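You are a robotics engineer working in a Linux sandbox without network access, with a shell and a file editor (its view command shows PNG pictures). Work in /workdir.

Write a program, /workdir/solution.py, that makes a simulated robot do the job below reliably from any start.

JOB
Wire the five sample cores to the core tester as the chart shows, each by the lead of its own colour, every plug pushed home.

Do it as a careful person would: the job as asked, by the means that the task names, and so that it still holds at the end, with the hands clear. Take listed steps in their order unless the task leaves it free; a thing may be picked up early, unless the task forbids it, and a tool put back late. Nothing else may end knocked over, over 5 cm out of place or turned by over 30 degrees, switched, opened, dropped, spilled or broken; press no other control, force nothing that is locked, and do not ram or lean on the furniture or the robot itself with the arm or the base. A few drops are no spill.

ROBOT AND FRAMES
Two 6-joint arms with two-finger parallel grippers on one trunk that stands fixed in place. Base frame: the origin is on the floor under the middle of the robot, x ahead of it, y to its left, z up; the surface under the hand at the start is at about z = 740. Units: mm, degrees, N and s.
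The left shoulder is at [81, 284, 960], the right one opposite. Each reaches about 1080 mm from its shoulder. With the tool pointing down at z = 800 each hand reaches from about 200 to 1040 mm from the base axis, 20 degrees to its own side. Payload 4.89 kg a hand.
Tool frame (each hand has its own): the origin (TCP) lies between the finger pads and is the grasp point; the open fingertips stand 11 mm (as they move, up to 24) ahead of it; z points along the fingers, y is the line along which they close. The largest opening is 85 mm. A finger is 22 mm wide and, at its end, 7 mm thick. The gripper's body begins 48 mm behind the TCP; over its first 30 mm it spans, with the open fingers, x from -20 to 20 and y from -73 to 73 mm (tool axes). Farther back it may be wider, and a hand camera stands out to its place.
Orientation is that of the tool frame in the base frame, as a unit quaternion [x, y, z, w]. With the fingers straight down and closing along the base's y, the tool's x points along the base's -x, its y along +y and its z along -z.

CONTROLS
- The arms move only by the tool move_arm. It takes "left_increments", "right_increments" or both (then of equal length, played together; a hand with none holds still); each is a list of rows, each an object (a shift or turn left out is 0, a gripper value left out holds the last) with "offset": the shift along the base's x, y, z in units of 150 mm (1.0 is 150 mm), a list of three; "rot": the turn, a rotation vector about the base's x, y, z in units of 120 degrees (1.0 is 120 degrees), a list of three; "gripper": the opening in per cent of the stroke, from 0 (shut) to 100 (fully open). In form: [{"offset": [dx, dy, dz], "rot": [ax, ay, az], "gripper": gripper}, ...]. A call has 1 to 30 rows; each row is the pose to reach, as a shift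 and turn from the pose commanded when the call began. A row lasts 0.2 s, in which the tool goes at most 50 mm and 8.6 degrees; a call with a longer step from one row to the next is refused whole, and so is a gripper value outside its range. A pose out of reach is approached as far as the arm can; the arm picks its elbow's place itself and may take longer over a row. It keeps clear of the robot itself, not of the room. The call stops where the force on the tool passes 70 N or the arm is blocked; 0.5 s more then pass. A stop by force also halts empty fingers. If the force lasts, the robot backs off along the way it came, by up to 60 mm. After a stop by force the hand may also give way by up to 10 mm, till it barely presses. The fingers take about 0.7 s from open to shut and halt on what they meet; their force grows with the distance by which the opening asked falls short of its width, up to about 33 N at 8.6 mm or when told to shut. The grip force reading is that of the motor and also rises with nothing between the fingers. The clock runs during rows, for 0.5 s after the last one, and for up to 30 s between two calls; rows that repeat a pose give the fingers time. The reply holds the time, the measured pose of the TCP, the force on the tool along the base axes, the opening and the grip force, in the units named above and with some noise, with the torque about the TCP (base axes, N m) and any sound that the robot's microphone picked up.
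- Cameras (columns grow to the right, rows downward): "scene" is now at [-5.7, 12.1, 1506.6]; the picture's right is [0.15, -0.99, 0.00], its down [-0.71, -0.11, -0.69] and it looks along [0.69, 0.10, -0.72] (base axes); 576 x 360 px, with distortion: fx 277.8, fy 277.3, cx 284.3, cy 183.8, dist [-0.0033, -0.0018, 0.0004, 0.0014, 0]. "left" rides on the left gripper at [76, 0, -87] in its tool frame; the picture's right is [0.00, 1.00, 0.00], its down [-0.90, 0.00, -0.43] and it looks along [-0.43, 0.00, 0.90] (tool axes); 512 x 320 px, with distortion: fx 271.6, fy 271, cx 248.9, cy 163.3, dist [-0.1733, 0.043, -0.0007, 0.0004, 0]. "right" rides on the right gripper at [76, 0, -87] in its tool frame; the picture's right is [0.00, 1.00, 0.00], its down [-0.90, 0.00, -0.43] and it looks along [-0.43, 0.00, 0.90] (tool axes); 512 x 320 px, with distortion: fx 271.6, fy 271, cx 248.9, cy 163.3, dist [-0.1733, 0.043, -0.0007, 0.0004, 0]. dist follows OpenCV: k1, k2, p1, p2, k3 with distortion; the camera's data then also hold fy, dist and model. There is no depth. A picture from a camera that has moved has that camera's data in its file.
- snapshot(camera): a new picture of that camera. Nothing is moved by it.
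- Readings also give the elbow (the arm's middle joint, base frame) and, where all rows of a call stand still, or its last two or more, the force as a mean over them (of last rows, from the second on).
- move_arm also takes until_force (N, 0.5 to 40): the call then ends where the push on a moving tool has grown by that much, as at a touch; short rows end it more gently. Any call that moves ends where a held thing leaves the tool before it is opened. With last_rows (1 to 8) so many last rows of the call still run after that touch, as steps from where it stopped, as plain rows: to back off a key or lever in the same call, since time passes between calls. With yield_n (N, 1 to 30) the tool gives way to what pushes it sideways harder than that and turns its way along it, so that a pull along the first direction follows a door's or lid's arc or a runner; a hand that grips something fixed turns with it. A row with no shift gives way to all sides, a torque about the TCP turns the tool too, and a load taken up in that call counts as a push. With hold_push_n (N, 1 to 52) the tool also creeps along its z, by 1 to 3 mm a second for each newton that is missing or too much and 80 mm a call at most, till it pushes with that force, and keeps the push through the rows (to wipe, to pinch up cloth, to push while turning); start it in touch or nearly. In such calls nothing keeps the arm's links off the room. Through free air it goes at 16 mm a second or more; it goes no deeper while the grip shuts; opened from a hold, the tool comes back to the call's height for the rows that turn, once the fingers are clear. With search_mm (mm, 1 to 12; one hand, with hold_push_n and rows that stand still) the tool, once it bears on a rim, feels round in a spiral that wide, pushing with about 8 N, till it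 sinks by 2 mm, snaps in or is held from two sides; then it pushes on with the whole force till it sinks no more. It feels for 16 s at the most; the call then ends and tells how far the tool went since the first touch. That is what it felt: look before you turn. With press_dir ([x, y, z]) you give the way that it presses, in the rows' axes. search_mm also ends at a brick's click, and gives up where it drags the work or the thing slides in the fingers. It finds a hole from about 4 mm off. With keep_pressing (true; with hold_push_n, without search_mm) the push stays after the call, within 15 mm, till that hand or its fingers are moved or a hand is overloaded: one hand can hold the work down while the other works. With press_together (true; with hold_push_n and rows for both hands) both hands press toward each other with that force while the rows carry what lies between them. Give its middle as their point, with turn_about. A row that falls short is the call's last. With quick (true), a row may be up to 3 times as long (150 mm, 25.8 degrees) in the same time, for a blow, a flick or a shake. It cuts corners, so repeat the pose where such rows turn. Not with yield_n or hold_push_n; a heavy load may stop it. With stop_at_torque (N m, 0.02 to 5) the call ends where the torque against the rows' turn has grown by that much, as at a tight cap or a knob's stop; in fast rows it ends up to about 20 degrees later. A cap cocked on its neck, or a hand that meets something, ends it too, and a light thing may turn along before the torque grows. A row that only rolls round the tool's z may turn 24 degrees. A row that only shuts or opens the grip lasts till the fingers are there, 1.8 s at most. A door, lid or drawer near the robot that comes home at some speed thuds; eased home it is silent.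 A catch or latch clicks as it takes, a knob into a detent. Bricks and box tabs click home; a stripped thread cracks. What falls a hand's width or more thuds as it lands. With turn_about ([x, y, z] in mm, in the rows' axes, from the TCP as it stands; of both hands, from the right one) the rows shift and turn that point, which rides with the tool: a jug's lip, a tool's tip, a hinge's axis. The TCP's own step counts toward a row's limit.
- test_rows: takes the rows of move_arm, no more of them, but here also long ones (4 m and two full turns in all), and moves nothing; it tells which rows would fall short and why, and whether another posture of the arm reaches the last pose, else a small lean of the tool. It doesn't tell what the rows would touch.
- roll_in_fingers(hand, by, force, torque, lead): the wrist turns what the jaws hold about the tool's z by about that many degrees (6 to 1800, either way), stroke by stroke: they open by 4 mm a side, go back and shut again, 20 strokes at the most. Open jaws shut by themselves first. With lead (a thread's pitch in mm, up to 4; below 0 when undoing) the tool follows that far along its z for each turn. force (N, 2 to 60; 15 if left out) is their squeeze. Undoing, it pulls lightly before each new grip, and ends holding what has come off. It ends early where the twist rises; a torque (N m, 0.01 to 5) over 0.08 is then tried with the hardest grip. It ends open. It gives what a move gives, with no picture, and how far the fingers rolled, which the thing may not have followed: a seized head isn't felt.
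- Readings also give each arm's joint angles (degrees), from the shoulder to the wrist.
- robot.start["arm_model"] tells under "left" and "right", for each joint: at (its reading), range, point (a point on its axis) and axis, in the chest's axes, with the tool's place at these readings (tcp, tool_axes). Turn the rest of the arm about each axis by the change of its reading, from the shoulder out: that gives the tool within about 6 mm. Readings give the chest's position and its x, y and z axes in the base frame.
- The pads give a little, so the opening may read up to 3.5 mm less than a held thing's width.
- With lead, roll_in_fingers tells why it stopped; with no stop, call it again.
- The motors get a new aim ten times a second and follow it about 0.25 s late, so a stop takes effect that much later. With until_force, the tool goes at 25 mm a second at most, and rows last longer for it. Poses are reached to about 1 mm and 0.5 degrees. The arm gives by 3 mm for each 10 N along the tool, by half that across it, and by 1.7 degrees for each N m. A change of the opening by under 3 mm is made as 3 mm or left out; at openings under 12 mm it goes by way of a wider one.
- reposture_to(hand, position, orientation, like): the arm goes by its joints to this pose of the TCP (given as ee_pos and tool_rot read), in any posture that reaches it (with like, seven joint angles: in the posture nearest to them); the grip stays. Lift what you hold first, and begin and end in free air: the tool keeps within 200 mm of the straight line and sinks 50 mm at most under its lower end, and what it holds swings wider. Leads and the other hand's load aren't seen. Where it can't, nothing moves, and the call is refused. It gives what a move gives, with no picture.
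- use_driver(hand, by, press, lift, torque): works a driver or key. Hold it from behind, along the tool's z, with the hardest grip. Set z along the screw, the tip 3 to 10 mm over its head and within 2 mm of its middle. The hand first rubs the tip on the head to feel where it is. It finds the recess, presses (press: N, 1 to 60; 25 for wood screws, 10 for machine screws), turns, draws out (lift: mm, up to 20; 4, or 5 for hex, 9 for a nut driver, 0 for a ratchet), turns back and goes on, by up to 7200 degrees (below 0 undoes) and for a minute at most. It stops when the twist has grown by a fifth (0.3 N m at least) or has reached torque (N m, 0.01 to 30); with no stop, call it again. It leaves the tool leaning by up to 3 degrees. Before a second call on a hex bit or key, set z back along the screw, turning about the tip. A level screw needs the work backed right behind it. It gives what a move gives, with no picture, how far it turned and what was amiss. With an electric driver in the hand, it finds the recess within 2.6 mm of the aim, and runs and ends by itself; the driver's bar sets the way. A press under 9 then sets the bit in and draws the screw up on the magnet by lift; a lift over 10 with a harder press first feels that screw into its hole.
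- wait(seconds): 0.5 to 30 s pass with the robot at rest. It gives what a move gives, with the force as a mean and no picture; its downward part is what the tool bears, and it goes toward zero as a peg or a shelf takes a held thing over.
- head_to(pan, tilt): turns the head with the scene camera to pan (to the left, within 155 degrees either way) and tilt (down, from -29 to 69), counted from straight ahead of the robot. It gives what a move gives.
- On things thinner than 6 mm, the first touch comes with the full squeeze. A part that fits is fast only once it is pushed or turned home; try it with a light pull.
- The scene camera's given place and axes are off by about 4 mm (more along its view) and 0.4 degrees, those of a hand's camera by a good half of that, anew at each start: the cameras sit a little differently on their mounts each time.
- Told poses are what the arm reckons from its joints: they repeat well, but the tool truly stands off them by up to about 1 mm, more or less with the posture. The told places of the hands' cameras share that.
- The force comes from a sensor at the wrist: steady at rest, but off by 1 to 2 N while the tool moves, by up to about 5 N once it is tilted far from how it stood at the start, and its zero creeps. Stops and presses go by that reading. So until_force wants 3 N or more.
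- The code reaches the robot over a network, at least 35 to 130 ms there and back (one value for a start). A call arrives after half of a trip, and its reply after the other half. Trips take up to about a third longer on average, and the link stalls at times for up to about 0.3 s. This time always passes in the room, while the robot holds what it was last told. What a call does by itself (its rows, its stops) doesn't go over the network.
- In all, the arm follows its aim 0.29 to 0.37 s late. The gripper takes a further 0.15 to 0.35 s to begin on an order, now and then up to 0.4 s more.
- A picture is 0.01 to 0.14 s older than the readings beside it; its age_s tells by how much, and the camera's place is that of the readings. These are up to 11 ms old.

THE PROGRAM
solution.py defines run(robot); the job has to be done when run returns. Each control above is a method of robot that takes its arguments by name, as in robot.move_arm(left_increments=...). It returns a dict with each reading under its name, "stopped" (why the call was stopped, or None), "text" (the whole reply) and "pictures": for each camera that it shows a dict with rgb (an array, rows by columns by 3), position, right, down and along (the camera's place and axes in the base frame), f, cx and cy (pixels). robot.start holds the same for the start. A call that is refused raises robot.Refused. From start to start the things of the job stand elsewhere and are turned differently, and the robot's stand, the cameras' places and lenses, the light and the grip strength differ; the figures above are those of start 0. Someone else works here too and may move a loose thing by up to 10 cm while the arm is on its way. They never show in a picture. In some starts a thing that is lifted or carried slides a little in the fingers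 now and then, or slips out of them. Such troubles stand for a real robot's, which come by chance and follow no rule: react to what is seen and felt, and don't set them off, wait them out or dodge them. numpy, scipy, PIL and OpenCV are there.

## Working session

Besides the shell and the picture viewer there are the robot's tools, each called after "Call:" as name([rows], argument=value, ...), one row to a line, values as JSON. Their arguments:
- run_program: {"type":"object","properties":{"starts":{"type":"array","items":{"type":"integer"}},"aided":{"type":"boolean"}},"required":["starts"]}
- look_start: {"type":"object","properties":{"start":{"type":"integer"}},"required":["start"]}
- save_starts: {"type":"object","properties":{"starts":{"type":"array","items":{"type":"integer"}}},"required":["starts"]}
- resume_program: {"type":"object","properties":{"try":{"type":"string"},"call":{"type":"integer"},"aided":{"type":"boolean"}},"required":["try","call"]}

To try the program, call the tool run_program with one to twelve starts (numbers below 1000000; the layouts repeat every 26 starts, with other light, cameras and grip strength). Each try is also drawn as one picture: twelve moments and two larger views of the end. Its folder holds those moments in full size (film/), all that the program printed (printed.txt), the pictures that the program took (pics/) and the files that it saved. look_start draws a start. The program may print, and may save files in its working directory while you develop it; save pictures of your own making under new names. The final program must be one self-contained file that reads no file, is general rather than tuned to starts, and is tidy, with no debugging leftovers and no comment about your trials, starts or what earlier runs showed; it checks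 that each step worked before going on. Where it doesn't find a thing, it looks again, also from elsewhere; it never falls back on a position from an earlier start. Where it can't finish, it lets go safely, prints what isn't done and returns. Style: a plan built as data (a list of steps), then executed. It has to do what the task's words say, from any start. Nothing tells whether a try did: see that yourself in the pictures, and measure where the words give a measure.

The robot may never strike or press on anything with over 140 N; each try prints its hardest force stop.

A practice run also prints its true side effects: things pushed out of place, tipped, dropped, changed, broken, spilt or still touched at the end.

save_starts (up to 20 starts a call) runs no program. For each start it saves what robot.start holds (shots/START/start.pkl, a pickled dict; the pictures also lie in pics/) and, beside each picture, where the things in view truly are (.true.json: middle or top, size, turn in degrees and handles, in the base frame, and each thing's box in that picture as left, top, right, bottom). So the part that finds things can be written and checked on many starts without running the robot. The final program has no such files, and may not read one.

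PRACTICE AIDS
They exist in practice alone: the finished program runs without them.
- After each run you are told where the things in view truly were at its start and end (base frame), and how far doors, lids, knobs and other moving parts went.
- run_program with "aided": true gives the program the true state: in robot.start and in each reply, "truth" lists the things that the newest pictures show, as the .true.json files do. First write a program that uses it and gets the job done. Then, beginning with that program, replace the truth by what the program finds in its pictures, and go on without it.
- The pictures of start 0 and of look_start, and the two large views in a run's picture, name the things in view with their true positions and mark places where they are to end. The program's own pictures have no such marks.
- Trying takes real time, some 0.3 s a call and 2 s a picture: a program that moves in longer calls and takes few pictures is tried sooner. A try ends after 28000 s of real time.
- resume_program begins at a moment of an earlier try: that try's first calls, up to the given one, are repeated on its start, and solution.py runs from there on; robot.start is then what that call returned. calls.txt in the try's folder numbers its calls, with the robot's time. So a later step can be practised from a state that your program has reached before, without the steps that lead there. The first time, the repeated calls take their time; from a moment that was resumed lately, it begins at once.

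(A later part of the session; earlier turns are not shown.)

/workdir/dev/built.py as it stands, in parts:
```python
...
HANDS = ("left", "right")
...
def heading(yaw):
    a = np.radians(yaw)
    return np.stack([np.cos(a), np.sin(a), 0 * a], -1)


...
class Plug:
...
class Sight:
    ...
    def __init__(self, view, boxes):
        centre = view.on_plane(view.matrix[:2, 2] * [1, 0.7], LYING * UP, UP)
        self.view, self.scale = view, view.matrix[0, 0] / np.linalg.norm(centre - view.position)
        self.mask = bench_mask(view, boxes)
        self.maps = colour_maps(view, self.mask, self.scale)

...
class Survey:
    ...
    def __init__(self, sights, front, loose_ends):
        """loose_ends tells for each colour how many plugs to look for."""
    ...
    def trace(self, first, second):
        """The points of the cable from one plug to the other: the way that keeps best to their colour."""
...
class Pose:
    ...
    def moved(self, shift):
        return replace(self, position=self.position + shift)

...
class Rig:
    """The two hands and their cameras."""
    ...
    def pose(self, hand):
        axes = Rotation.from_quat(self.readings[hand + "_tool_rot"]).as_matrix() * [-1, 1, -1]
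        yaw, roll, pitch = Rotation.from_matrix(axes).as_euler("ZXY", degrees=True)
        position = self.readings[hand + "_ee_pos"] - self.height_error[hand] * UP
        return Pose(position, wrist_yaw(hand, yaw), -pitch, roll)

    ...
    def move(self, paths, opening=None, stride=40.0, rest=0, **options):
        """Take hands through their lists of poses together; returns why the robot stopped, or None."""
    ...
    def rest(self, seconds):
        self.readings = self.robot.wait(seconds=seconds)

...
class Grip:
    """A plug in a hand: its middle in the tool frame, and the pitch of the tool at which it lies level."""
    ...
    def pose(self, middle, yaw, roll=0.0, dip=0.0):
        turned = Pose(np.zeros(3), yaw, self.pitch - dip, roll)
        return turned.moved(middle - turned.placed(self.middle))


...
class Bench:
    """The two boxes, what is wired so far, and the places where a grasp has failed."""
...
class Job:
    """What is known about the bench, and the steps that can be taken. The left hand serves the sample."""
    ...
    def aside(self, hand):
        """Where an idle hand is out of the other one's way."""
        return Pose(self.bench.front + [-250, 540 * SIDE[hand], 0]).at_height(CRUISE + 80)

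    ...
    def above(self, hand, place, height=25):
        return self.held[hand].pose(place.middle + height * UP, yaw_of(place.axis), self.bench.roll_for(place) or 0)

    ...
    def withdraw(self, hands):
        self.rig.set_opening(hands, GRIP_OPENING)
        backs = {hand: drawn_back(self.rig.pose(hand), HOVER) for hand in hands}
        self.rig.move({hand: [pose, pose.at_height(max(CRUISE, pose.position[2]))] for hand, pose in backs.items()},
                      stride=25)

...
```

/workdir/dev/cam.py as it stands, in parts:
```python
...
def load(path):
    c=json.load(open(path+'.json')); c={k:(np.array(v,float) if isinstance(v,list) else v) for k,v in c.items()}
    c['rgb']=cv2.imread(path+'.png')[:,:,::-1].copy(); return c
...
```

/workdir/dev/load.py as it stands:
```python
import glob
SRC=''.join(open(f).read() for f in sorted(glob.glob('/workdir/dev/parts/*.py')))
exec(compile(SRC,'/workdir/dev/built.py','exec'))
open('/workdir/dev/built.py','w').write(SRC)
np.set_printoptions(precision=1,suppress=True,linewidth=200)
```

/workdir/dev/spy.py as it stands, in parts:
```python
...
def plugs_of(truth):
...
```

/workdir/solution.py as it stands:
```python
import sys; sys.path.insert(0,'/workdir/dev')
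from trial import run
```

View /workdir/runs/028_start2053/film.png

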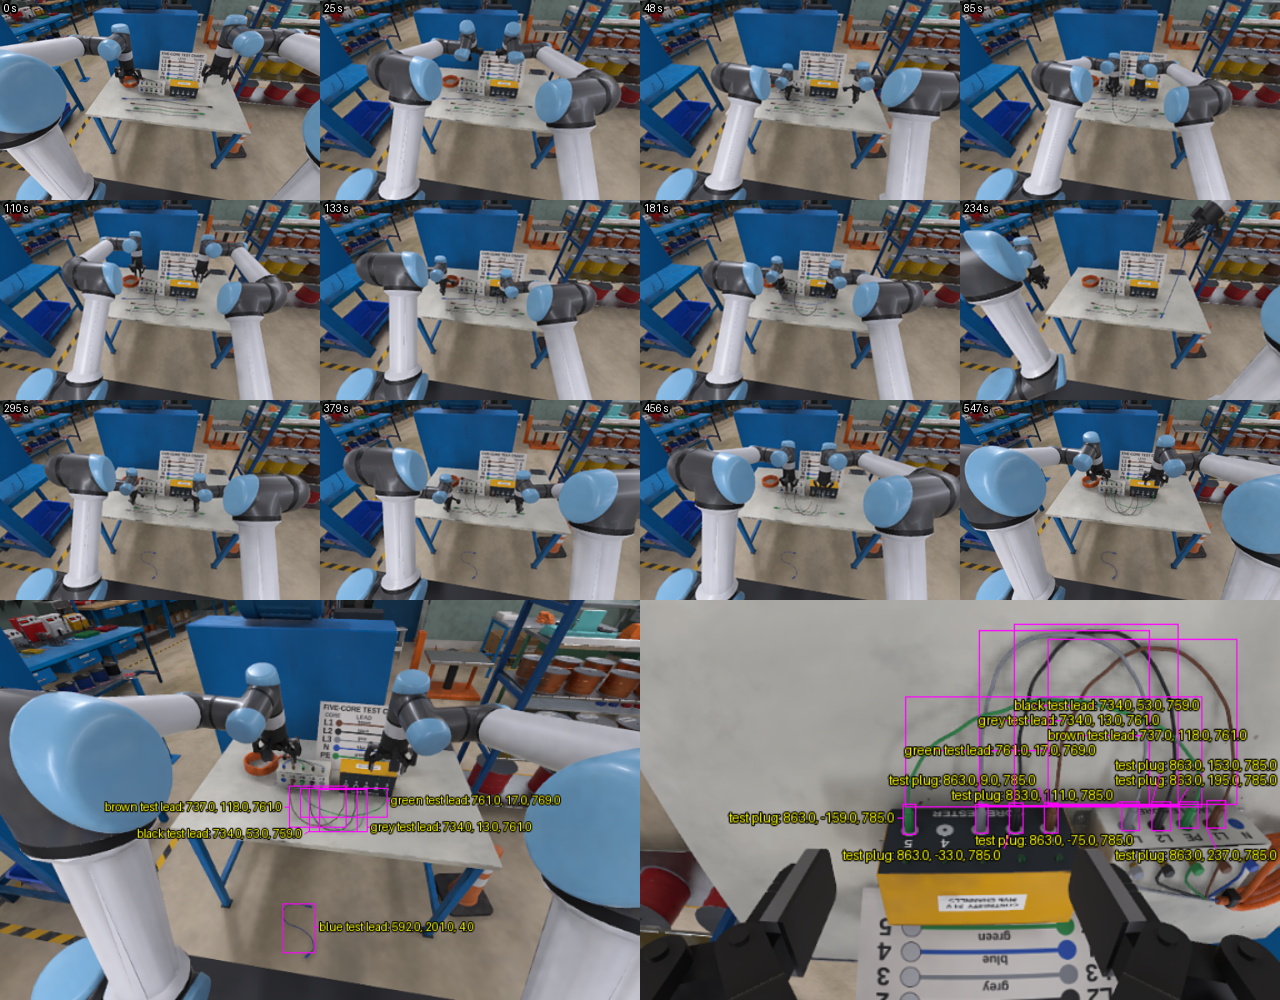

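```bash
cd /workdir; python dev/show.py runs/028_start2053 110 124 | cut -c1-200; python - <<'E'
import sys,pickle,glob; sys.path.insert(0,'/workdir/dev')
from load import *; from spy import plugs_of
def ends(e,c):
    T=e['reply'].get('truth') or []
    if isinstance(T,dict): T=T['things']
    out=[]
    for i,x in enumerate(T):
        if x['name']==c+' test lead': out.append(('mid',x['centre'],x['corners']))
    return out,[t[1].tolist() for t in plugs_of(e['reply'].get('truth')) if t[0]==c]
L=pickle.load(open('runs/028_start2053/spy.pkl','rb'))
for e in L[108:128]: print(e['n'],e['tag'],round(e['reply']['time_s']),ends(e,'blue'))
print()
for run in sorted(glob.glob('runs/0[12]*')):
    try: T=open(run+'/trace.txt').read().splitlines()
    except OSError: continue
    for i,l in enumerate(T):
        if 'lay_afresh' in l and l.startswith('#'):
            nxt=[x for x in T[i:] if x.startswith("    {'")]
            L=pickle.load(open(run+'/spy.pkl','rb')); n=int(l.split()[0][1:]); 
            c=[g[0] for g in L[n+1]['held'].values()]
            if not c: continue
            m=[e for e in L[n:] if e['tag'].endswith('withdraw')][1]
            print(run,l,c,[t[1].astype(int).tolist() for t in plugs_of(m['reply'].get('truth')) if t[0]==c[0]])
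E
```

```text
110 survey_bench snapshot {'camera': 'right'}
111 hover | l [624.7 600.5 978.1] [0 0 0] F[0 0 0] w21.2 | r [ 847.2 -117.  862.2] [-1 6 0] F[-1 0 1] w21.5 
112 close_on | r [ 852.8 -116.9 802.9] [0 6 0] F[-1 0 0] w21.5 
113 close_on | r [ 852.8 -116.9 802.6] [0 6 0] F[-1 1 0] w12.8 
114 back_off | r [ 822.7 -116.2 803.1] [0 6 0] F[0 1 0] w12.8 ih[-0.2 0.2 1.7] t90  heard: pop
115 lift | r [ 812.2 -116.7 862.1] [0 6 0] F[-1 0 0] w12.8 ih[ 0.3 -0.3 0.7] t90 
116 lay_afresh | r [ 626.4 -180.7 1296.2] [90 31 0] F[-2 1 0] w12.8 ih[0. 0.3 1.7] t115 
117 lay_afresh wait {'seconds': 4}
118 lay_afresh | r [ 626.1 115.5 1045.5] [90 21 0] F[-2 0 0] w12.8 ih[-0.2 0.2 1.1] t105 
119 lay_afresh | r [626.5 212.7 829.7] [90 10 0] F[-1 0 0] w12.8 ih[-0.3 -0.3 1.4] t94 
120 lay_afresh | r [626.2 249.3 789. ] [90 6 0] F[-2 0 0] w12.8 ih[0.3 0.1 0.8] t90 
121 put_down | r [626.2 249.3 765.2] [90 6 0] F[-1 -1 3] w12.8 ih[0.3 0.1 0.6] t90 
122 withdraw | r [625.9 249.4 764.9] [90 6 0] F[-2 1 3] w22.5 
123 withdraw | r [626.7 243.7 898.5] [90 6 0] F[-1 0 0] w22.5  heard: thud, thud
124 survey_bench | l [852.3 289.6 947.2] [ 0 -8 0] F[ 0 -1 0] w21.2 | r [ 852.2 -170.3 948.2] [ 0 -8 0] F[ 0 0 -1] w22.5 Traceback (most recent call last):
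  File "<stdin>", line 11, in <module>
KeyError: 'time_s'
```

```bash
cd /workdir; cat > tmp/afresh.py <<'E'
import sys,pickle,glob; sys.path.insert(0,'/workdir/dev')
from load import *; from spy import plugs_of
def ends(e,c):
    T=e['reply'].get('truth') or []
    if isinstance(T,dict): T=T['things']
    return [(np.int_(x['centre']).tolist(),np.int_(x['corners']).tolist()) for x in T if x['name']==c+' test lead']
for run in sorted(sum((glob.glob(a) for a in sys.argv[1:]),[])):
    try: T=open(run+'/trace.txt').read().splitlines()
    except OSError: continue
    for i,l in enumerate(T):
        if 'lay_afresh' in l and l.startswith('#'):
            L=pickle.load(open(run+'/spy.pkl','rb')); n=int(l.split()[0][1:]); 
            c=[g[0] for g in L[n]['held'].values()]
            if not c: continue
            print(run,l,c)
            for e in L[n:n+9]: print('    ',e['n'],e['tag'][-12:],ends(e,c[0]))
E
python tmp/afresh.py runs/028_start2053 runs/028_start2067 'runs/027*' 'runs/026*' 'runs/019*' 'runs/018*' | cut -c1-200
```

```text
runs/019_start199 #92 t=153 lay_afresh left [638. -35.] ['blue']
     93 lay_afresh [([627, 440, 1050], [[617, 439, 816], [637, 412, 1275], [637, 412, 1275], [632, 444, 1160]])]
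     94 lay_afresh [([642, 426, 1049], [[635, 438, 1193], [637, 412, 1274], [650, 407, 816], [638, 438, 1164]])]
     95 lay_afresh [([629, 269, 855], [[614, 458, 746], [639, 119, 1025], [639, 119, 1025], [614, 458, 746]])]
     96 lay_afresh [([622, 243, 754], [[613, 472, 746], [639, 25, 810], [639, 25, 810], [613, 472, 746]])]
     97 lay_afresh [([624, 221, 747], [[613, 455, 746], [638, -10, 772], [638, -10, 772], [613, 455, 746]])]
     98 put_down [([623, 223, 743], [[613, 457, 746], [638, -10, 748], [638, -10, 748], [613, 457, 746]])]
     99 _go/withdraw [([624, 223, 743], [[615, 457, 746], [642, -9, 747], [642, -9, 747], [615, 457, 746]])]
     100 _go/withdraw [([624, 223, 743], [[616, 457, 746], [643, -9, 746], [643, -9, 746], [616, 457, 746]])]
     101 survey_bench [([624, 223, 743], [[616, 457, 746], [643, -9, 746], [643, -9, 746], [616, 457, 746]])]
runs/019_start21 #102 t=172 lay_afresh right [687. 185.] ['brown']
     103 lay_afresh [([697, -196, 1031], [[670, -281, 1212], [671, -281, 1221], [731, -85, 830], [731, -85, 830]])]
     104 lay_afresh [([714, -194, 1066], [[689, -277, 1257], [689, -277, 1257], [745, -87, 861], [745, -87, 861]])]
     105 lay_afresh [([715, -194, 1066], [[689, -277, 1257], [689, -277, 1257], [746, -88, 861], [746, -88, 861]])]
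     106 lay_afresh [([684, -115, 855], [[687, 31, 1025], [672, -297, 747], [672, -297, 747], [687, 31, 1025]])]
     107 lay_afresh [([678, -87, 755], [[687, 125, 811], [674, -301, 747], [692, -285, 747], [687, 125, 811]])]
     108 lay_afresh [([680, -70, 749], [[687, 159, 771], [671, -296, 747], [671, -296, 747], [687, 159, 771]])]
     109 put_down [([680, -72, 745], [[687, 159, 747], [671, -297, 747], [671, -297, 747], [687, 159, 747]])]
     110 _go/withdraw [([681, -72, 746], [[692, 159, 749], [672, -297, 747], [672, -297, 747], [692, 159, 749]])]
     111 _go/withdraw [([682, -72, 745], [[695, 158, 747], [672, -298, 747], [672, -298, 747], [695, 158, 747]])]
runs/026_start2059 #38 t=43 lay_afresh left [ 663. -185.] ['green']
     39 lay_afresh [([663, 289, 1029], [[657, 293, 1159], [667, 266, 1254], [667, 266, 1254], [666, 292, 1001]])]
     40 lay_afresh [([662, 290, 1046], [[663, 261, 1272], [663, 261, 1272], [666, 293, 888], [659, 292, 1104]])]
     41 lay_afresh [([659, 289, 1046], [[657, 291, 1104], [663, 261, 1273], [663, 261, 1273], [661, 293, 1013]])]
     42 lay_afresh [([653, 118, 854], [[642, 309, 746], [663, -32, 1024], [663, -32, 1024], [642, 309, 746]])]
     43 lay_afresh [([648, 90, 754], [[643, 320, 746], [663, -125, 810], [663, -125, 810], [643, 320, 746]])]
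     44 lay_afresh [([653, 70, 747], [[643, 304, 746], [663, -160, 770], [663, -160, 770], [643, 304, 746]])]
     45 put_down [([652, 72, 743], [[643, 306, 746], [663, -161, 746], [663, -161, 746], [643, 306, 746]])]
     46 _go/withdraw [([653, 72, 744], [[647, 306, 746], [668, -160, 746], [668, -160, 746], [647, 306, 746]])]
     47 _go/withdraw [([653, 72, 744], [[648, 306, 746], [670, -160, 746], [670, -160, 746], [648, 306, 746]])]
runs/026_start2063 #38 t=46 lay_afresh right [711. 170.] ['black']
     39 lay_afresh [([685, -325, 1018], [[674, -333, 942], [676, -334, 909], [713, -279, 1237], [713, -279, 1237]])]
     40 lay_afresh [([713, -312, 1050], [[711, -276, 1274], [711, -316, 988], [717, -318, 816], [711, -276, 1274]])]
     41 lay_afresh [([710, -310, 1049], [[707, -313, 973], [712, -313, 1083], [711, -276, 1274], [711, -276, 1274]])]
     42 lay_afresh [([710, -134, 855], [[711, 17, 1025], [711, -322, 746], [711, -322, 746], [711, 17, 1025]])]
     43 lay_afresh [([710, -112, 754], [[711, 110, 809], [711, -343, 746], [711, -343, 746], [711, 110, 809]])]
     44 lay_afresh [([709, -86, 746], [[711, 146, 770], [710, -320, 746], [710, -320, 746], [711, 146, 770]])]
     45 put_down [([708, -88, 742], [[710, 146, 746], [711, -322, 746], [711, -322, 746], [710, 146, 746]])]
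     46 _go/withdraw [([708, -88, 743], [[709, 146, 747], [710, -322, 746], [710, -322, 746], [709, 146, 747]])]
     47 _go/withdraw [([708, -88, 743], [[709, 146, 747], [710, -322, 746], [710, -322, 746], [709, 146, 747]])]
runs/026_start2065 #38 t=42 lay_afresh right [675. 155.] ['black']
     39 lay_afresh [([689, -298, 1015], [[668, -308, 1200], [669, -313, 1162], [731, -275, 786], [731, -275, 786]])]
     40 lay_afresh [([683, -324, 1049], [[675, -291, 1274], [678, -327, 1126], [695, -328, 815], [675, -291, 1274]])]
     41 lay_afresh [([650, -335, 1052], [[621, -353, 820], [621, -353, 820], [675, -291, 1274], [675, -291, 1274]])]
     42 lay_afresh [([697, -159, 866], [[675, 3, 1025], [751, -348, 757], [751, -348, 757], [675, 3, 1025]])]
     43 lay_afresh [([699, -125, 755], [[675, 96, 811], [750, -350, 746], [750, -350, 746], [675, 96, 811]])]
     44 lay_afresh [([697, -100, 747], [[675, 130, 771], [741, -329, 746], [741, -329, 746], [675, 130, 771]])]
     45 put_down [([696, -102, 743], [[674, 131, 746], [741, -330, 746], [741, -330, 746], [674, 131, 746]])]
     46 _go/withdraw [([696, -102, 743], [[672, 131, 747], [740, -331, 746], [740, -331, 746], [672, 131, 747]])]
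     47 _go/withdraw [([696, -102, 743], [[672, 131, 747], [740, -331, 746], [740, -331, 746], [672, 131, 747]])]
runs/026_start2071 #84 t=136 lay_afresh left [ 615. -305.] ['blue']
     85 lay_afresh [([626, 157, 1050], [[612, 169, 1193], [615, 140, 1274], [647, 143, 817], [647, 143, 817]])]
     86 lay_afresh [([605, 174, 1050], [[600, 181, 835], [615, 140, 1275], [615, 140, 1275], [600, 181, 816]])]
     87 lay_afresh [([607, -6, 854], [[611, 180, 746], [615, -153, 1026], [615, -153, 1026], [611, 180, 746]])]
     88 lay_afresh [([599, -36, 754], [[613, 191, 746], [615, -246, 811], [615, -246, 811], [613, 191, 746]])]
     89 lay_afresh [([607, -49, 747], [[611, 185, 746], [614, -281, 772], [614, -281, 772], [611, 185, 746]])]
     90 put_down [([604, -48, 743], [[611, 185, 746], [614, -281, 747], [614, -281, 747], [611, 185, 746]])]
     91 _go/withdraw [([604, -48, 743], [[609, 186, 746], [610, -282, 750], [610, -282, 750], [609, 186, 746]])]
     92 _go/withdraw [([603, -48, 743], [[607, 186, 746], [604, -282, 750], [604, -282, 750], [607, 186, 746]])]
     93 survey_bench [([603, -48, 743], [[607, 186, 746], [604, -282, 750], [604, -282, 750], [607, 186, 746]])]
runs/026_start2072 #38 t=45 lay_afresh right [675. 275.] ['brown']
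     39 lay_afresh [([660, -222, 1014], [[649, -227, 957], [656, -229, 1043], [683, -187, 1235], [683, -187, 1235]])]
     40 lay_afresh [([686, -201, 1048], [[674, -172, 1273], [679, -204, 1125], [703, -202, 814], [674, -172, 1273]])]
     41 lay_afresh [([668, -202, 1047], [[661, -205, 813], [671, -205, 1081], [674, -172, 1273], [674, -172, 1273]])]
     42 lay_afresh [([656, 13, 842], [[674, 121, 1024], [676, -157, 746], [676, -157, 746], [674, 121, 1024]])]
     43 lay_afresh [([626, 12, 755], [[605, -125, 745], [668, -177, 747], [675, 214, 809], [675, 214, 809]])]
     44 lay_afresh [([630, 29, 748], [[626, -137, 746], [667, -178, 747], [675, 250, 770], [675, 250, 770]])]
     45 put_down [([630, 28, 744], [[619, -130, 746], [667, -178, 747], [675, 250, 746], [675, 250, 746]])]
     46 _go/withdraw [([629, 28, 745], [[669, 252, 748], [666, -179, 747], [666, -179, 747], [669, 252, 748]])]
     47 _go/withdraw [([628, 28, 745], [[663, 252, 746], [664, -181, 746], [664, -181, 746], [663, 252, 746]])]
runs/027_start2067 #59 t=99 lay_afresh left [722. -20.] ['black']
     60 lay_afresh [([713, 463, 1050], [[707, 475, 816], [722, 425, 1274], [722, 425, 1274], [707, 475, 816]])]
     61 lay_afresh [([719, 458, 1049], [[716, 460, 1107], [722, 425, 1274], [722, 425, 1274], [719, 463, 815]])]
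     62 lay_afresh [([714, 295, 865], [[718, 492, 757], [722, 132, 1024], [722, 132, 1024], [718, 492, 757]])]
     63 lay_afresh [([712, 260, 756], [[709, 491, 746], [723, 38, 810], [723, 38, 810], [709, 491, 746]])]
     64 lay_afresh [([715, 236, 747], [[709, 470, 746], [723, 4, 770], [723, 4, 770], [709, 470, 746]])]
     65 put_down [([716, 237, 743], [[709, 471, 746], [723, 3, 748], [723, 3, 748], [709, 471, 746]])]
     66 _go/withdraw [([717, 237, 743], [[711, 471, 746], [728, 4, 747], [728, 4, 747], [711, 471, 746]])]
     67 _go/withdraw [([718, 237, 743], [[713, 472, 746], [730, 4, 746], [730, 4, 746], [713, 472, 746]])]
     68 survey_bench [([718, 237, 743], [[713, 472, 746], [730, 4, 746], [730, 4, 746], [713, 472, 746]])]
runs/028_start2053 #115 t=214 lay_afresh right [627. 260.] ['blue']
     116 lay_afresh [([628, -208, 1048], [[626, -186, 1274], [625, -213, 1135], [640, -208, 834], [626, -186, 1274]])]
     117 lay_afresh [([605, -226, 1051], [[586, -248, 818], [586, -248, 818], [626, -186, 1274], [626, -186, 1274]])]
     118 lay_afresh [([624, -47, 861], [[626, 107, 1025], [652, -242, 758], [652, -242, 758], [626, 107, 1025]])]
     119 lay_afresh [([580, 147, 610], [[567, 142, 618], [579, 135, 399], [627, 200, 811], [627, 200, 811]])]
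     120 lay_afresh [([559, 248, 593], [[539, 326, 378], [573, 196, 734], [626, 235, 771], [539, 326, 378]])]
     121 put_down [([558, 171, 581], [[540, 136, 355], [540, 136, 355], [626, 236, 747], [626, 236, 747]])]
     122 _go/withdraw [([566, 211, 562], [[559, 213, 493], [559, 202, 646], [617, 236, 754], [617, 236, 754]])]
     123 _go/withdraw [([593, 201, 4], [[448, 103, 7], [463, 92, 8], [691, 170, 7], [658, 289, 4]])]
     124 survey_bench [([592, 201, 4], [[447, 102, 7], [463, 91, 8], [691, 170, 7], [658, 289, 4]])]
runs/028_start2067 #133 t=248 lay_afresh right [614. 140.] ['grey']
     134 lay_afresh [([627, -315, 1031], [[609, -333, 1202], [611, -334, 1168], [655, -280, 802], [655, -280, 802]])]
     135 lay_afresh [([632, -318, 1050], [[613, -326, 1254], [617, -334, 1188], [658, -293, 819], [658, -293, 819]])]
     136 lay_afresh [([597, -359, 1052], [[579, -388, 820], [579, -388, 820], [614, -307, 1274], [614, -307, 1274]])]
     137 lay_afresh [([606, -181, 869], [[604, -379, 757], [604, -379, 757], [614, -13, 1025], [614, -13, 1025]])]
     138 lay_afresh [([605, -141, 755], [[593, -371, 746], [593, -371, 746], [614, 80, 810], [614, 80, 810]])]
     139 lay_afresh [([602, -118, 749], [[594, -352, 746], [594, -352, 746], [614, 115, 772], [614, 115, 772]])]
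     140 put_down [([602, -118, 745], [[594, -352, 746], [594, -352, 746], [614, 115, 747], [614, 115, 747]])]
     141 _go/withdraw [([602, -118, 745], [[590, -352, 746], [590, -352, 746], [609, 115, 747], [609, 115, 747]])]
     142 _go/withdraw [([600, -118, 745], [[586, -351, 746], [586, -351, 746], [603, 116, 746], [603, 116, 746]])]
runs/028_start2067 #260 t=547 lay_afresh left [ 674. -110.] ['black']
     261 lay_afresh [([668, 365, 1049], [[668, 371, 1126], [674, 336, 1273], [674, 336, 1273], [670, 371, 1160]])]
     262 lay_afresh [([671, 371, 1049], [[669, 375, 1127], [673, 336, 1273], [673, 336, 1273], [674, 374, 1016]])]
     263 lay_afresh [([670, 198, 859], [[660, 385, 746], [675, 43, 1026], [675, 43, 1026], [660, 385, 746]])]
     264 lay_afresh [([668, 172, 757], [[659, 402, 746], [675, -50, 811], [675, -50, 811], [659, 402, 746]])]
     265 lay_afresh [([666, 147, 748], [[659, 380, 746], [674, -86, 770], [674, -86, 770], [659, 380, 746]])]
     266 put_down [([665, 147, 744], [[659, 381, 746], [674, -86, 747], [674, -86, 747], [659, 381, 746]])]
     267 _go/withdraw [([665, 147, 745], [[659, 381, 746], [674, -86, 748], [674, -86, 748], [659, 381, 746]])]
     268 _go/withdraw [([665, 147, 745], [[659, 381, 746], [674, -86, 748], [674, -86, 748], [659, 381, 746]])]
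     269 survey_bench [([665, 147, 745], [[659, 381, 746], [674, -86, 748], [674, -86, 748], [659, 381, 746]])]
```

```bash
cd /workdir; echo '{}' > dev/faults.json
cat > dev/resume.py <<'E'
"""Rebuilds a Job in the middle of a spied run."""
import sys,pickle; sys.path.insert(0,'/workdir/dev')
from load import *; from spy import Spy,plugs_of
def job_at(robot,run,n,wired=()):
    cal=pickle.load(open(f'/workdir/runs/{run}/cal.pkl','rb')); e=pickle.load(open(f'/workdir/runs/{run}/spy.pkl','rb'))[n-1]
    spy=Spy(robot); job=Job.__new__(Job); rig=Rig.__new__(Rig)
    rig.robot,rig.readings,rig.camera_error,rig.white,rig.mount,rig.height_error=spy,robot.start,cal['err'],cal['white'],cal['mount'],cal['height']
    init=Rig.__init__; Rig.__init__=lambda s,r:None; Job.__init__(job,robot); Rig.__init__=init
    job.rig=rig; job.boxes=cal['boxes']; job.bench=Bench(cal['boxes'],(1,3,4,0,2),range(5))
    for c in wired: job.bench.seated[c]=set(HANDS)
    job.held={h:Grip(*g) for h,g in e['held'].items()}; spy.job=job
    return job,spy
def lead(spy,c):
    T=spy.truth; T=T['things'] if isinstance(T,dict) else T
    x=[x for x in T if x['name']==c+' test lead']
    return (np.array(x[0]['centre']),np.array(x[0]['corners'])) if x else (None,None)
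E
cat > dev/exp_swing.py <<'E'
from resume import *
def run(robot):
    job,spy=job_at(robot,'028_start2053',116,['black']); rig=job.rig
    for i in range(60):
        rig.rest(0.5); m,c=lead(spy,'blue'); print(round(rig.readings['time_s'],1),m,c[c[:,2].argmin()])
E
printf "import sys; sys.path.insert(0,'/workdir/dev')\nfrom exp_swing import run\n" > solution.py; sed -n 112,120p runs/028_start2053/calls.txt | cut -c1-150
```

```text
112 208.0 s move_arm
113 209.5 s move_arm
114 212.2 s move_arm
115 213.9 s move_arm
116 233.7 s move_arm
117 238.3 s wait
118 245.1 s move_arm
119 249.2 s move_arm
120 252.1 s move_arm
```

Call:
resume_program(try="028_start2053", call=116, aided=true)

```text
start 2053: the program ran to its end; ended at 299 s after 60 calls; force stops 0; side effects: ct blue lead channel is still touched; picture: runs/029_start2053/film.png
truly, at the start (base frame, mm): grey test lead middle [666.0, 86.0, 742.0]; test plug middle [660.0, 344.0, 746.0], turned 124.0 degrees; test plug middle [672.0, -171.0, 746.0], turned 4.0 degrees; green test lead middle [699.0, 31.0, 743.0]; test plug middle [692.0, 289.0, 746.0], turned 2.0 degrees; test plug middle [705.0, -227.0, 746.0], turned -179.0 degrees; brown test lead middle [740.0, 74.0, 743.0]; test plug middle [739.0, 332.0, 746.0], turned 1.0 degrees; test plug middle [739.0, -184.0, 746.0], turned 179.0 degrees; blue test lead middle [815.0, 165.0, 742.0]; test plug middle [786.0, 421.0, 746.0], turned 62.0 degrees; test plug middle [844.0, -92.0, 746.0], turned 9.0 degrees; black test lead middle [797.0, -42.0, 743.0]; test plug middle [802.0, 216.0, 746.0], turned -1.0 degrees; test plug middle [789.0, -300.0, 746.0], turned 178.0 degrees
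truly, at the end (base frame, mm): grey test lead middle [654.0, 86.0, 743.0]; test plug middle [660.0, 343.0, 747.0], turned 0.0 degrees; test plug middle [670.0, -171.0, 746.0], turned -170.0 degrees; green test lead middle [698.0, 31.0, 742.0]; test plug middle [693.0, 289.0, 747.0], turned 11.0 degrees; test plug middle [706.0, -227.0, 747.0], turned 14.0 degrees; brown test lead middle [720.0, 72.0, 742.0]; test plug middle [740.0, 328.0, 747.0], turned -1.0 degrees; test plug middle [740.0, -183.0, 747.0], turned 13.0 degrees; blue test lead middle [618.0, -213.0, 1049.0]; test plug middle [616.0, -217.0, 791.0], turned 66.0 degrees; test plug middle [626.0, -164.0, 1285.0], turned -114.0 degrees; black test lead middle [733.0, 52.0, 760.0]; test plug middle [863.0, 153.0, 785.0], turned -88.0 degrees; test plug middle [863.0, -33.0, 785.0], turned -92.0 degrees
5. -235.  815.]
241.4 [ 608. -214. 1049.] [ 593. -221.  816.]
242.5 [ 632. -202. 1049.] [ 648. -194.  829.]
243.6 [ 614. -223. 1050.] [ 606. -240.  816.]
244.7 [ 614. -207. 1049.] [ 606. -204.  815.]
245.8 [ 629. -209. 1049.] [ 643. -210.  834.]
246.9 [ 610. -220. 1050.] [ 598. -234.  816.]
247.9 [ 620. -204. 1049.] [ 616. -205. 1049.]
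249.0 [ 625. -216. 1049.] [ 633. -226.  815.]
250.1 [ 610. -213. 1049.] [ 599. -219.  815.]
251.2 [ 618. -213. 1049.] [ 619. -219.  834.]
252.3 [ 618. -213. 1049.] [ 620. -219.  834.]
253.4 [ 618. -213. 1049.] [ 620. -219.  834.]
254.5 [ 618. -213. 1049.] [ 620. -219.  834.]
255.6 [ 618. -213. 1049.] [ 620. -219.  834.]
256.7 [ 618. -213. 1049.] [ 620. -219.  834.]
257.8 [ 618. -213. 1049.] [ 620. -219.  834.]
258.9 [ 618. -213. 1049.] [ 620. -219.  834.]
260.0 [ 618. -213. 1049.] [ 620. -219.  834.]
261.1 [ 618. -213. 1049.] [ 620. -219.  834.]
262.2 [ 618. -213. 1049.] [ 620. -219.  834.]
263.3 [ 618. -213. 1049.] [ 620. -219.  834.]
264.4 [ 618. -213. 1049.] [ 620. -219.  834.]
265.4 [ 618. -213. 1049.] [ 620. -219.  834.]
266.5 [ 618. -213. 1049.] [ 620. -219.  834.]
267.6 [ 618. -213. 1049.] [ 620. -219.  834.]
268.7 [ 618. -213. 1049.] [ 620. -219.  834.]
269.8 [ 618. -213. 1049.] [ 620. -219.  834.]
270.9 [ 618. -213. 1049.] [ 620. -219.  834.]
272.0 [ 618. -213. 1049.] [ 620. -219.  834.]
273.1 [ 618. -213. 1049.] [ 620. -219.  834.]
274.2 [ 618. -213. 1049.] [ 620. -219.  834.]
275.3 [ 618. -213. 1049.] [ 620. -219.  834.]
276.4 [ 618. -213. 1049.] [ 620. -219.  834.]
277.5 [ 618. -213. 1049.] [ 620. -219.  834.]
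278.6 [ 618. -213. 1049.] [ 620. -219.  834.]
279.6 [ 618. -213. 1049.] [ 620. -219.  834.]
280.7 [ 618. -213. 1049.] [ 620. -219.  834.]
281.8 [ 618. -213. 1049.] [ 620. -219.  834.]
282.9 [ 618. -213. 1049.] [ 620. -219.  834.]
284.0 [ 618. -213. 1049.] [ 620. -219.  834.]
285.1 [ 618. -213. 1049.] [ 620. -219.  834.]
286.2 [ 618. -213. 1049.] [ 620. -219.  834.]
287.3 [ 618. -213. 1049.] [ 620. -219.  834.]
288.4 [ 618. -213. 1049.] [ 620. -219.  834.]
289.5 [ 618. -213. 1049.] [ 620. -219.  834.]
290.6 [ 618. -213. 1049.] [ 620. -219.  834.]
291.7 [ 618. -213. 1049.] [ 620. -219.  834.]
292.8 [ 618. -213. 1049.] [ 620. -219.  834.]
293.9 [ 618. -213. 1049.] [ 620. -219.  834.]
294.9 [ 618. -213. 1049.] [ 620. -219.  834.]
296.1 [ 618. -213. 1049.] [ 620. -219.  834.]
297.1 [ 618. -213. 1049.] [ 620. -219.  834.]
298.2 [ 618. -213. 1049.] [ 620. -219.  834.]
299.3 [ 618. -213. 1049.] [ 620. -219.  834.]
```

```bash
cd /workdir; head -20 runs/029_start2053/printed.txt
```

```text
234.8 [ 601. -227. 1051.] [ 579. -249.  819.]
235.9 [ 629. -198. 1049.] [ 642. -187.  834.]
237.0 [ 623. -214. 1049.] [ 630. -222.  834.]
238.1 [ 604. -221. 1050.] [ 584. -237.  817.]
239.2 [ 631. -198. 1049.] [ 646. -185.  815.]
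240.3 [ 617. -220. 1049.] [ 615. -235.  815.]
241.4 [ 608. -214. 1049.] [ 593. -221.  816.]
242.5 [ 632. -202. 1049.] [ 648. -194.  829.]
243.6 [ 614. -223. 1050.] [ 606. -240.  816.]
244.7 [ 614. -207. 1049.] [ 606. -204.  815.]
245.8 [ 629. -209. 1049.] [ 643. -210.  834.]
246.9 [ 610. -220. 1050.] [ 598. -234.  816.]
247.9 [ 620. -204. 1049.] [ 616. -205. 1049.]
249.0 [ 625. -216. 1049.] [ 633. -226.  815.]
250.1 [ 610. -213. 1049.] [ 599. -219.  815.]
251.2 [ 618. -213. 1049.] [ 619. -219.  834.]
252.3 [ 618. -213. 1049.] [ 620. -219.  834.]
253.4 [ 618. -213. 1049.] [ 620. -219.  834.]
254.5 [ 618. -213. 1049.] [ 620. -219.  834.]
255.6 [ 618. -213. 1049.] [ 620. -219.  834.]
```

```bash
cd /workdir; cat > dev/exp_swing.py <<'E'
from resume import *
def run(robot):
    job,spy=job_at(robot,'026_start2071',207,['black','brown','grey','green']); rig=job.rig
    hand='right'; held=job.held[hand]; rng=np.random.default_rng(0)
    rig.move({h:[rig.pose(h).moved(-38*UP)] for h in HANDS},stride=10)
    del job.held['left']; job.withdraw(['left']); rig.move({'left':[job.aside('left')]})
    place=Plug('blue',np.array([650,150,LYING]),heading(90)); yaw=90
    foot=place.at(10-LEAD_LENGTH)
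    def at(side,up,dip): return held.pose(foot+side*place.axis+up*UP,yaw,dip=dip)
    def rep(tag):
        m,c=lead(spy,'blue'); P=[t[1] for t in plugs_of(spy.truth) if t[0]=='blue']
        print('  ',tag,'mid',m,'minx',c[:,0].min(),'maxx',c[:,0].max(),'foot',c[c[:,1].argmin()],P,flush=True)
    for cycle in range(8):
        kick=heading(rng.uniform(-40,40))*rng.uniform(18,32)
        for variant in ('old','touch_arc','touch_mid','touch_line'):
            top=at(82,538,-25) if variant=='old' else at(45,538,-25)
            start=rig.pose(hand); rig.move({hand:[replace(start,position=(start.position+top.position)/2),top.moved(kick)]},stride=25)
            rig.rest(2); rig.move({hand:[top]},stride=40)
            print(cycle,variant,flush=True)
            if variant=='old':
                rig.rest(4); rep('hang')
                arc=[at(475*np.cos(a),475*np.sin(a),-25*np.sin(a)) for a in np.radians(np.arange(80,5,-12))]
            else:
                rep('hang'); rig.move({hand:[at(45,505,-25)]},stride=2); rig.rest(3); rep('touch')
                S={'touch_arc':20,'touch_mid':60,'touch_line':110}[variant]
                arc=[at(45*np.sin(a)+(490-S*np.sin(2*a))*np.cos(a),(490-S*np.sin(2*a))*np.sin(a),-25*np.sin(a)) for a in np.radians(np.arange(80,5,-12))]
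            rig.move({hand:arc},stride=15); rig.move({hand:[job.above(hand,place)]},stride=6); rep('END')
E
grep -n '^#20[0-9]' runs/026_start2071/trace.txt | cut -c1-100
```

```text
70:#206 t=428 lift 40
71:#207 t=429 draw_clear
72:#209 t=446 measure_grips
```

Call:
resume_program(try="026_start2071", call=207, aided=true)

```text
start 2071: the program ran to its end; ended at 1394 s after 253 calls; force stops 0; side effects: ct blue lead core is still touched; picture: runs/030_start2071/film.png
truly, at the start (base frame, mm): grey test lead middle [669.0, 137.0, 743.0]; test plug middle [670.0, 391.0, 746.0], turned 5.0 degrees; test plug middle [667.0, -114.0, 746.0], turned -167.0 degrees; green test lead middle [708.0, 121.0, 743.0]; test plug middle [705.0, 379.0, 746.0], turned 1.0 degrees; test plug middle [709.0, -137.0, 746.0], turned 180.0 degrees; brown test lead middle [684.0, 12.0, 744.0]; test plug middle [635.0, 263.0, 746.0], turned 8.0 degrees; test plug middle [700.0, -244.0, 746.0], turned -178.0 degrees; blue test lead middle [821.0, 167.0, 743.0]; test plug middle [859.0, 416.0, 746.0], turned -1.0 degrees; test plug middle [821.0, -73.0, 747.0], turned -143.0 degrees; black test lead middle [795.0, -46.0, 743.0]; test plug middle [796.0, 201.0, 747.0], turned -148.0 degrees; test plug middle [768.0, -297.0, 747.0], turned 4.0 degrees
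truly, at the end (base frame, mm): grey test lead middle [734.0, 64.0, 760.0]; test plug middle [863.0, 161.0, 785.0], turned -78.0 degrees; test plug middle [863.0, -25.0, 785.0], turned 116.0 degrees; green test lead middle [762.0, 66.0, 769.0]; test plug middle [863.0, 245.0, 785.0], turned -75.0 degrees; test plug middle [863.0, -109.0, 785.0], turned 111.0 degrees; brown test lead middle [737.0, 169.0, 760.0]; test plug middle [863.0, 287.0, 785.0], turned 77.0 degrees; test plug middle [863.0, 59.0, 785.0], turned -115.0 degrees; blue test lead middle [655.0, -96.0, 745.0]; test plug middle [650.0, 153.0, 778.0], turned 167.0 degrees; test plug middle [694.0, -350.0, 747.0], turned 7.0 degrees; black test lead middle [735.0, 104.0, 757.0]; test plug middle [863.0, 203.0, 785.0], turned 88.0 degrees; test plug middle [863.0, 17.0, 785.0], turned 96.0 degrees
650.0 foot [ 637. -318.  746.] [array([650., 153., 777.]), array([ 642., -341.,  747.])]
6 touch_mid
   hang mid [ 637. -346. 1042.] minx 634.0 maxx 651.0 foot [ 634. -351.  961.] [array([ 651., -312., 1290.]), array([ 633., -347.,  784.])]
   touch mid [ 632. -358. 1014.] minx 624.0 maxx 649.0 foot [ 625. -374.  938.] [array([ 650., -312., 1258.]), array([ 651., -334.,  763.])]
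   END mid [649. -97. 745.] minx 650.0 maxx 677.0 foot [ 677. -329.  746.] [array([650., 152., 779.]), array([ 680., -353.,  747.])]
6 touch_line
   hang mid [ 642. -358. 1042.] minx 645.0 maxx 651.0 foot [ 645. -375.  809.] [array([ 651., -312., 1290.]), array([ 644., -376.,  785.])]
   touch mid [ 634. -358. 1013.] minx 628.0 maxx 650.0 foot [ 628. -374.  956.] [array([ 650., -312., 1258.]), array([ 636., -328.,  763.])]
   END mid [622. -96. 745.] minx 614.0 maxx 650.0 foot [ 614. -330.  746.] [array([651., 153., 778.]), array([ 613., -354.,  747.])]
7 old
   hang mid [ 640. -292. 1043.] minx 636.0 maxx 647.0 foot [ 636. -303. 1158.] [array([ 650., -275., 1290.]), array([ 643., -269.,  786.])]
   END mid [617. -93. 745.] minx 626.0 maxx 650.0 foot [ 626. -326.  746.] [array([650., 153., 778.]), array([ 628., -350.,  747.])]
7 touch_arc
   hang mid [ 636. -334. 1042.] minx 634.0 maxx 649.0 foot [ 634. -340. 1157.] [array([ 649., -312., 1291.]), array([ 635., -322.,  784.])]
   touch mid [ 620. -363. 1014.] minx 605.0 maxx 650.0 foot [ 605. -380.  939.] [array([ 650., -312., 1258.]), array([ 641., -359.,  764.])]
   END mid [620. -90. 745.] minx 647.0 maxx 650.0 foot [ 647. -320.  746.] [array([651., 153., 778.]), array([ 650., -344.,  747.])]
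7 touch_mid
   hang mid [ 637. -344. 1041.] minx 634.0 maxx 650.0 foot [ 634. -349.  960.] [array([ 650., -313., 1291.]), array([ 634., -346.,  783.])]
   touch mid [ 630. -362. 1014.] minx 622.0 maxx 650.0 foot [ 622. -381.  933.] [array([ 650., -312., 1259.]), array([ 645., -342.,  763.])]
   END mid [636. -96. 745.] minx 646.0 maxx 650.0 foot [ 646. -330.  746.] [array([650., 153., 779.]), array([ 646., -354.,  747.])]
7 touch_line
   hang mid [ 635. -358. 1043.] minx 631.0 maxx 650.0 foot [ 631. -379.  809.] [array([ 651., -312., 1291.]), array([ 629., -380.,  785.])]
   touch mid [ 631. -358. 1013.] minx 622.0 maxx 649.0 foot [ 622. -374.  956.] [array([ 650., -312., 1259.]), array([ 649., -333.,  763.])]
   END mid [655. -96. 745.] minx 650.0 maxx 691.0 foot [ 691. -326.  746.] [array([650., 153., 778.]), array([ 694., -350.,  747.])]
```

```bash
cd /workdir; cat solution.py; python - <<'E'
import re,collections
R=collections.defaultdict(list)
for l in open('runs/030_start2071/printed.txt'):
    m=re.match(r'(\d) (\w+)',l)
    if m: v=m.group(2)
    if 'END' in l:
        n=[float(x) for x in re.findall(r'-?\d+\.?\d*',l)]
        R[v].append((n[0]-650,n[5]-650,n[6],n[7]))
for v,r in R.items():
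    print(v); 
    for k,name in enumerate(('lead mid dx','foot dx','foot y','foot z')): print('   ',name,[int(x[k]) for x in r])
E
```

```text
import sys; sys.path.insert(0,'/workdir/dev')
from exp_swing import run
old
    lead mid dx [-31, -22, -58, -66, -2, -19, -44, -33]
    foot dx [-49, -8, -6, -20, 32, -6, -14, -24]
    foot y [-337, -336, -290, -283, -334, -329, -312, -326]
    foot z [746, 746, 746, 746, 746, 746, 746, 746]
touch_arc
    lead mid dx [-46, -25, -35, -23, -42, -20, -39, -30]
    foot dx [-8, -23, -40, -8, -8, 10, -13, -3]
    foot y [-314, -337, -336, -334, -316, -323, -318, -320]
    foot z [746, 746, 746, 746, 746, 746, 746, 746]
touch_mid
    lead mid dx [-18, -26, -28, -16, -3, -40, -1, -14]
    foot dx [-17, -27, -41, -11, 19, -11, 27, -4]
    foot y [-338, -338, -339, -338, -334, -315, -329, -330]
    foot z [746, 746, 746, 746, 746, 746, 746, 746]
touch_line
    lead mid dx [-17, -20, -76, 5, -24, -18, -28, 5]
    foot dx [-14, -21, -97, 41, -20, -12, -36, 41]
    foot y [-340, -339, 31, -333, -331, -331, -330, -326]
    foot z [746, 746, 562, 746, 746, 746, 746, 746]
```

```bash
cd /workdir; sed -n 1,62p runs/030_start2071/printed.txt | sed 's/array//g' | cut -c1-170
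```

```text
0 old
   hang mid [ 656. -316. 1051.] minx 643.0 maxx 678.0 foot [ 644. -327. 1165.] [([ 651., -276., 1284.]), ([ 679., -297.,  794.])]
   END mid [ 619. -104.  749.] minx 601.0 maxx 651.0 foot [ 601. -337.  746.] [([651., 149., 772.]), ([ 598., -361.,  747.])]
0 touch_arc
   hang mid [ 629. -375. 1051.] minx 612.0 maxx 651.0 foot [ 612. -387.  818.] [([ 651., -313., 1284.]), ([ 609., -387.,  794.])]
   touch mid [ 639. -371. 1021.] minx 633.0 maxx 649.0 foot [ 633. -380.  964.] [([ 650., -312., 1252.]), ([ 646., -353.,  765.])]
   END mid [604. -93. 747.] minx 642.0 maxx 650.0 foot [ 642. -314.  746.] [([650., 149., 771.]), ([ 648., -337.,  747.])]
0 touch_mid
   hang mid [ 639. -364. 1050.] minx 635.0 maxx 650.0 foot [ 635. -369.  988.] [([ 650., -313., 1283.]), ([ 635., -364.,  791.])]
   touch mid [ 636. -380. 1022.] minx 632.0 maxx 650.0 foot [ 632. -392.  960.] [([ 650., -312., 1251.]), ([ 628., -379.,  765.])]
   END mid [ 632. -105.  748.] minx 633.0 maxx 650.0 foot [ 633. -338.  746.] [([650., 150., 773.]), ([ 632., -362.,  747.])]
0 touch_line
   hang mid [ 635. -384. 1051.] minx 630.0 maxx 650.0 foot [ 630. -411.  818.] [([ 650., -313., 1284.]), ([ 628., -413.,  794.])]
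   touch mid [ 635. -376. 1020.] minx 630.0 maxx 650.0 foot [ 630. -387.  959.] [([ 650., -313., 1252.]), ([ 622., -364.,  765.])]
   END mid [ 633. -106.  748.] minx 636.0 maxx 650.0 foot [ 636. -340.  746.] [([650., 149., 772.]), ([ 636., -364.,  747.])]
1 old
   hang mid [ 634. -317. 1048.] minx 627.0 maxx 650.0 foot [ 636. -326. 1164.] [([ 650., -275., 1283.]), ([ 625., -302.,  791.])]
   END mid [ 628. -104.  747.] minx 642.0 maxx 650.0 foot [ 642. -336.  746.] [([650., 149., 773.]), ([ 644., -360.,  747.])]
1 touch_arc
   hang mid [ 639. -372. 1047.] minx 637.0 maxx 650.0 foot [ 637. -385.  813.] [([ 651., -314., 1284.]), ([ 635., -385.,  789.])]
   touch mid [ 635. -382. 1020.] minx 629.0 maxx 650.0 foot [ 629. -398.  959.] [([ 650., -313., 1253.]), ([ 637., -374.,  765.])]
   END mid [ 625. -104.  747.] minx 627.0 maxx 650.0 foot [ 627. -337.  746.] [([651., 149., 773.]), ([ 627., -361.,  747.])]
1 touch_mid
   hang mid [ 637. -375. 1048.] minx 633.0 maxx 651.0 foot [ 633. -391.  814.] [([ 651., -313., 1284.]), ([ 631., -392.,  790.])]
   touch mid [ 640. -385. 1020.] minx 638.0 maxx 649.0 foot [ 638. -400.  964.] [([ 649., -313., 1252.]), ([ 629., -393.,  765.])]
   END mid [ 624. -105.  747.] minx 623.0 maxx 649.0 foot [ 623. -338.  746.] [([649., 149., 772.]), ([ 623., -362.,  747.])]
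1 touch_line
   hang mid [ 634. -379. 1048.] minx 626.0 maxx 650.0 foot [ 626. -400.  815.] [([ 650., -313., 1284.]), ([ 624., -402.,  791.])]
   touch mid [ 640. -385. 1020.] minx 638.0 maxx 650.0 foot [ 638. -400.  959.] [([ 650., -313., 1252.]), ([ 628., -388.,  765.])]
   END mid [ 630. -105.  747.] minx 629.0 maxx 650.0 foot [ 629. -339.  746.] [([650., 149., 772.]), ([ 628., -363.,  747.])]
2 old
   hang mid [ 627. -327. 1049.] minx 612.0 maxx 650.0 foot [ 619. -332.  987.] [([ 650., -276., 1285.]), ([ 609., -329.,  791.])]
   END mid [592. -83. 744.] minx 644.0 maxx 650.0 foot [ 644. -290.  746.] [([650., 149., 773.]), ([ 656., -311.,  747.])]
2 touch_arc
   hang mid [ 625. -346. 1046.] minx 603.0 maxx 651.0 foot [ 641. -357. 1228.] [([ 651., -313., 1283.]), ([ 600., -325.,  790.])]
   touch mid [ 633. -379. 1020.] minx 621.0 maxx 649.0 foot [ 630. -392.  944.] [([ 650., -313., 1253.]), ([ 613., -376.,  764.])]
   END mid [ 615. -103.  747.] minx 610.0 maxx 650.0 foot [ 610. -336.  746.] [([650., 149., 772.]), ([ 611., -360.,  747.])]
2 touch_mid
   hang mid [ 627. -380. 1049.] minx 608.0 maxx 650.0 foot [ 608. -404.  816.] [([ 651., -313., 1284.]), ([ 605., -406.,  793.])]
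   touch mid [ 633. -379. 1019.] minx 621.0 maxx 649.0 foot [ 630. -393.  958.] [([ 649., -314., 1252.]), ([ 613., -373.,  764.])]
   END mid [ 622. -105.  747.] minx 609.0 maxx 650.0 foot [ 609. -339.  746.] [([650., 148., 772.]), ([ 607., -363.,  747.])]
2 touch_line
   hang mid [ 625. -389. 1050.] minx 603.0 maxx 651.0 foot [ 603. -423.  819.] [([ 651., -313., 1283.]), ([ 599., -426.,  796.])]
   touch mid [ 633. -377. 1019.] minx 619.0 maxx 649.0 foot [ 629. -390.  957.] [([ 649., -314., 1252.]), ([ 612., -368.,  764.])]
   END mid [574.  46. 614.] minx 553.0 maxx 650.0 foot [553.  31. 562.] [([650., 149., 772.]), ([556.,  32., 366.])]
3 old
   hang mid [ 629. -326. 1048.] minx 617.0 maxx 651.0 foot [ 621. -332.  972.] [([ 651., -276., 1285.]), ([ 615., -331.,  790.])]
   END mid [584. -77. 740.] minx 630.0 maxx 650.0 foot [ 630. -283.  746.] [([651., 150., 773.]), ([ 643., -303.,  747.])]
3 touch_arc
   hang mid [ 621. -349. 1046.] minx 603.0 maxx 650.0 foot [ 612. -352.  985.] [([ 650., -312., 1287.]), ([ 600., -339.,  789.])]
   touch mid [ 633. -375. 1016.] minx 626.0 maxx 650.0 foot [ 626. -392.  936.] [([ 651., -314., 1253.]), ([ 637., -353.,  764.])]
   END mid [ 627. -102.  746.] minx 642.0 maxx 651.0 foot [ 642. -334.  746.] [([651., 150., 774.]), ([ 644., -358.,  747.])]
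3 touch_mid
   hang mid [ 647. -343. 1044.] minx 640.0 maxx 657.0 foot [ 640. -354. 1159.] [([ 651., -313., 1286.]), ([ 657., -323.,  787.])]
   touch mid [ 634. -379. 1016.] minx 629.0 maxx 649.0 foot [ 629. -398.  956.] [([ 649., -313., 1253.]), ([ 629., -365.,  764.])]
   END mid [ 634. -104.  746.] minx 639.0 maxx 650.0 foot [ 639. -338.  746.] [([650., 149., 774.]), ([ 639., -362.,  747.])]
3 touch_line
   hang mid [ 624. -373. 1046.] minx 609.0 maxx 650.0 foot [ 609. -398.  814.] [([ 650., -314., 1288.]), ([ 607., -400.,  790.])]
   touch mid [ 625. -373. 1015.] minx 611.0 maxx 651.0 foot [ 611. -389.  940.] [([ 651., -314., 1254.]), ([ 646., -363.,  764.])]
   END mid [ 655. -102.  746.] minx 649.0 maxx 691.0 foot [ 691. -333.  746.] [([650., 149., 775.]), ([ 694., -357.,  747.])]
4 old
   hang mid [ 628. -318. 1044.] minx 615.0 maxx 650.0 foot [ 620. -323.  967.] [([ 650., -277., 1287.]), ([ 613., -321.,  786.])]
```

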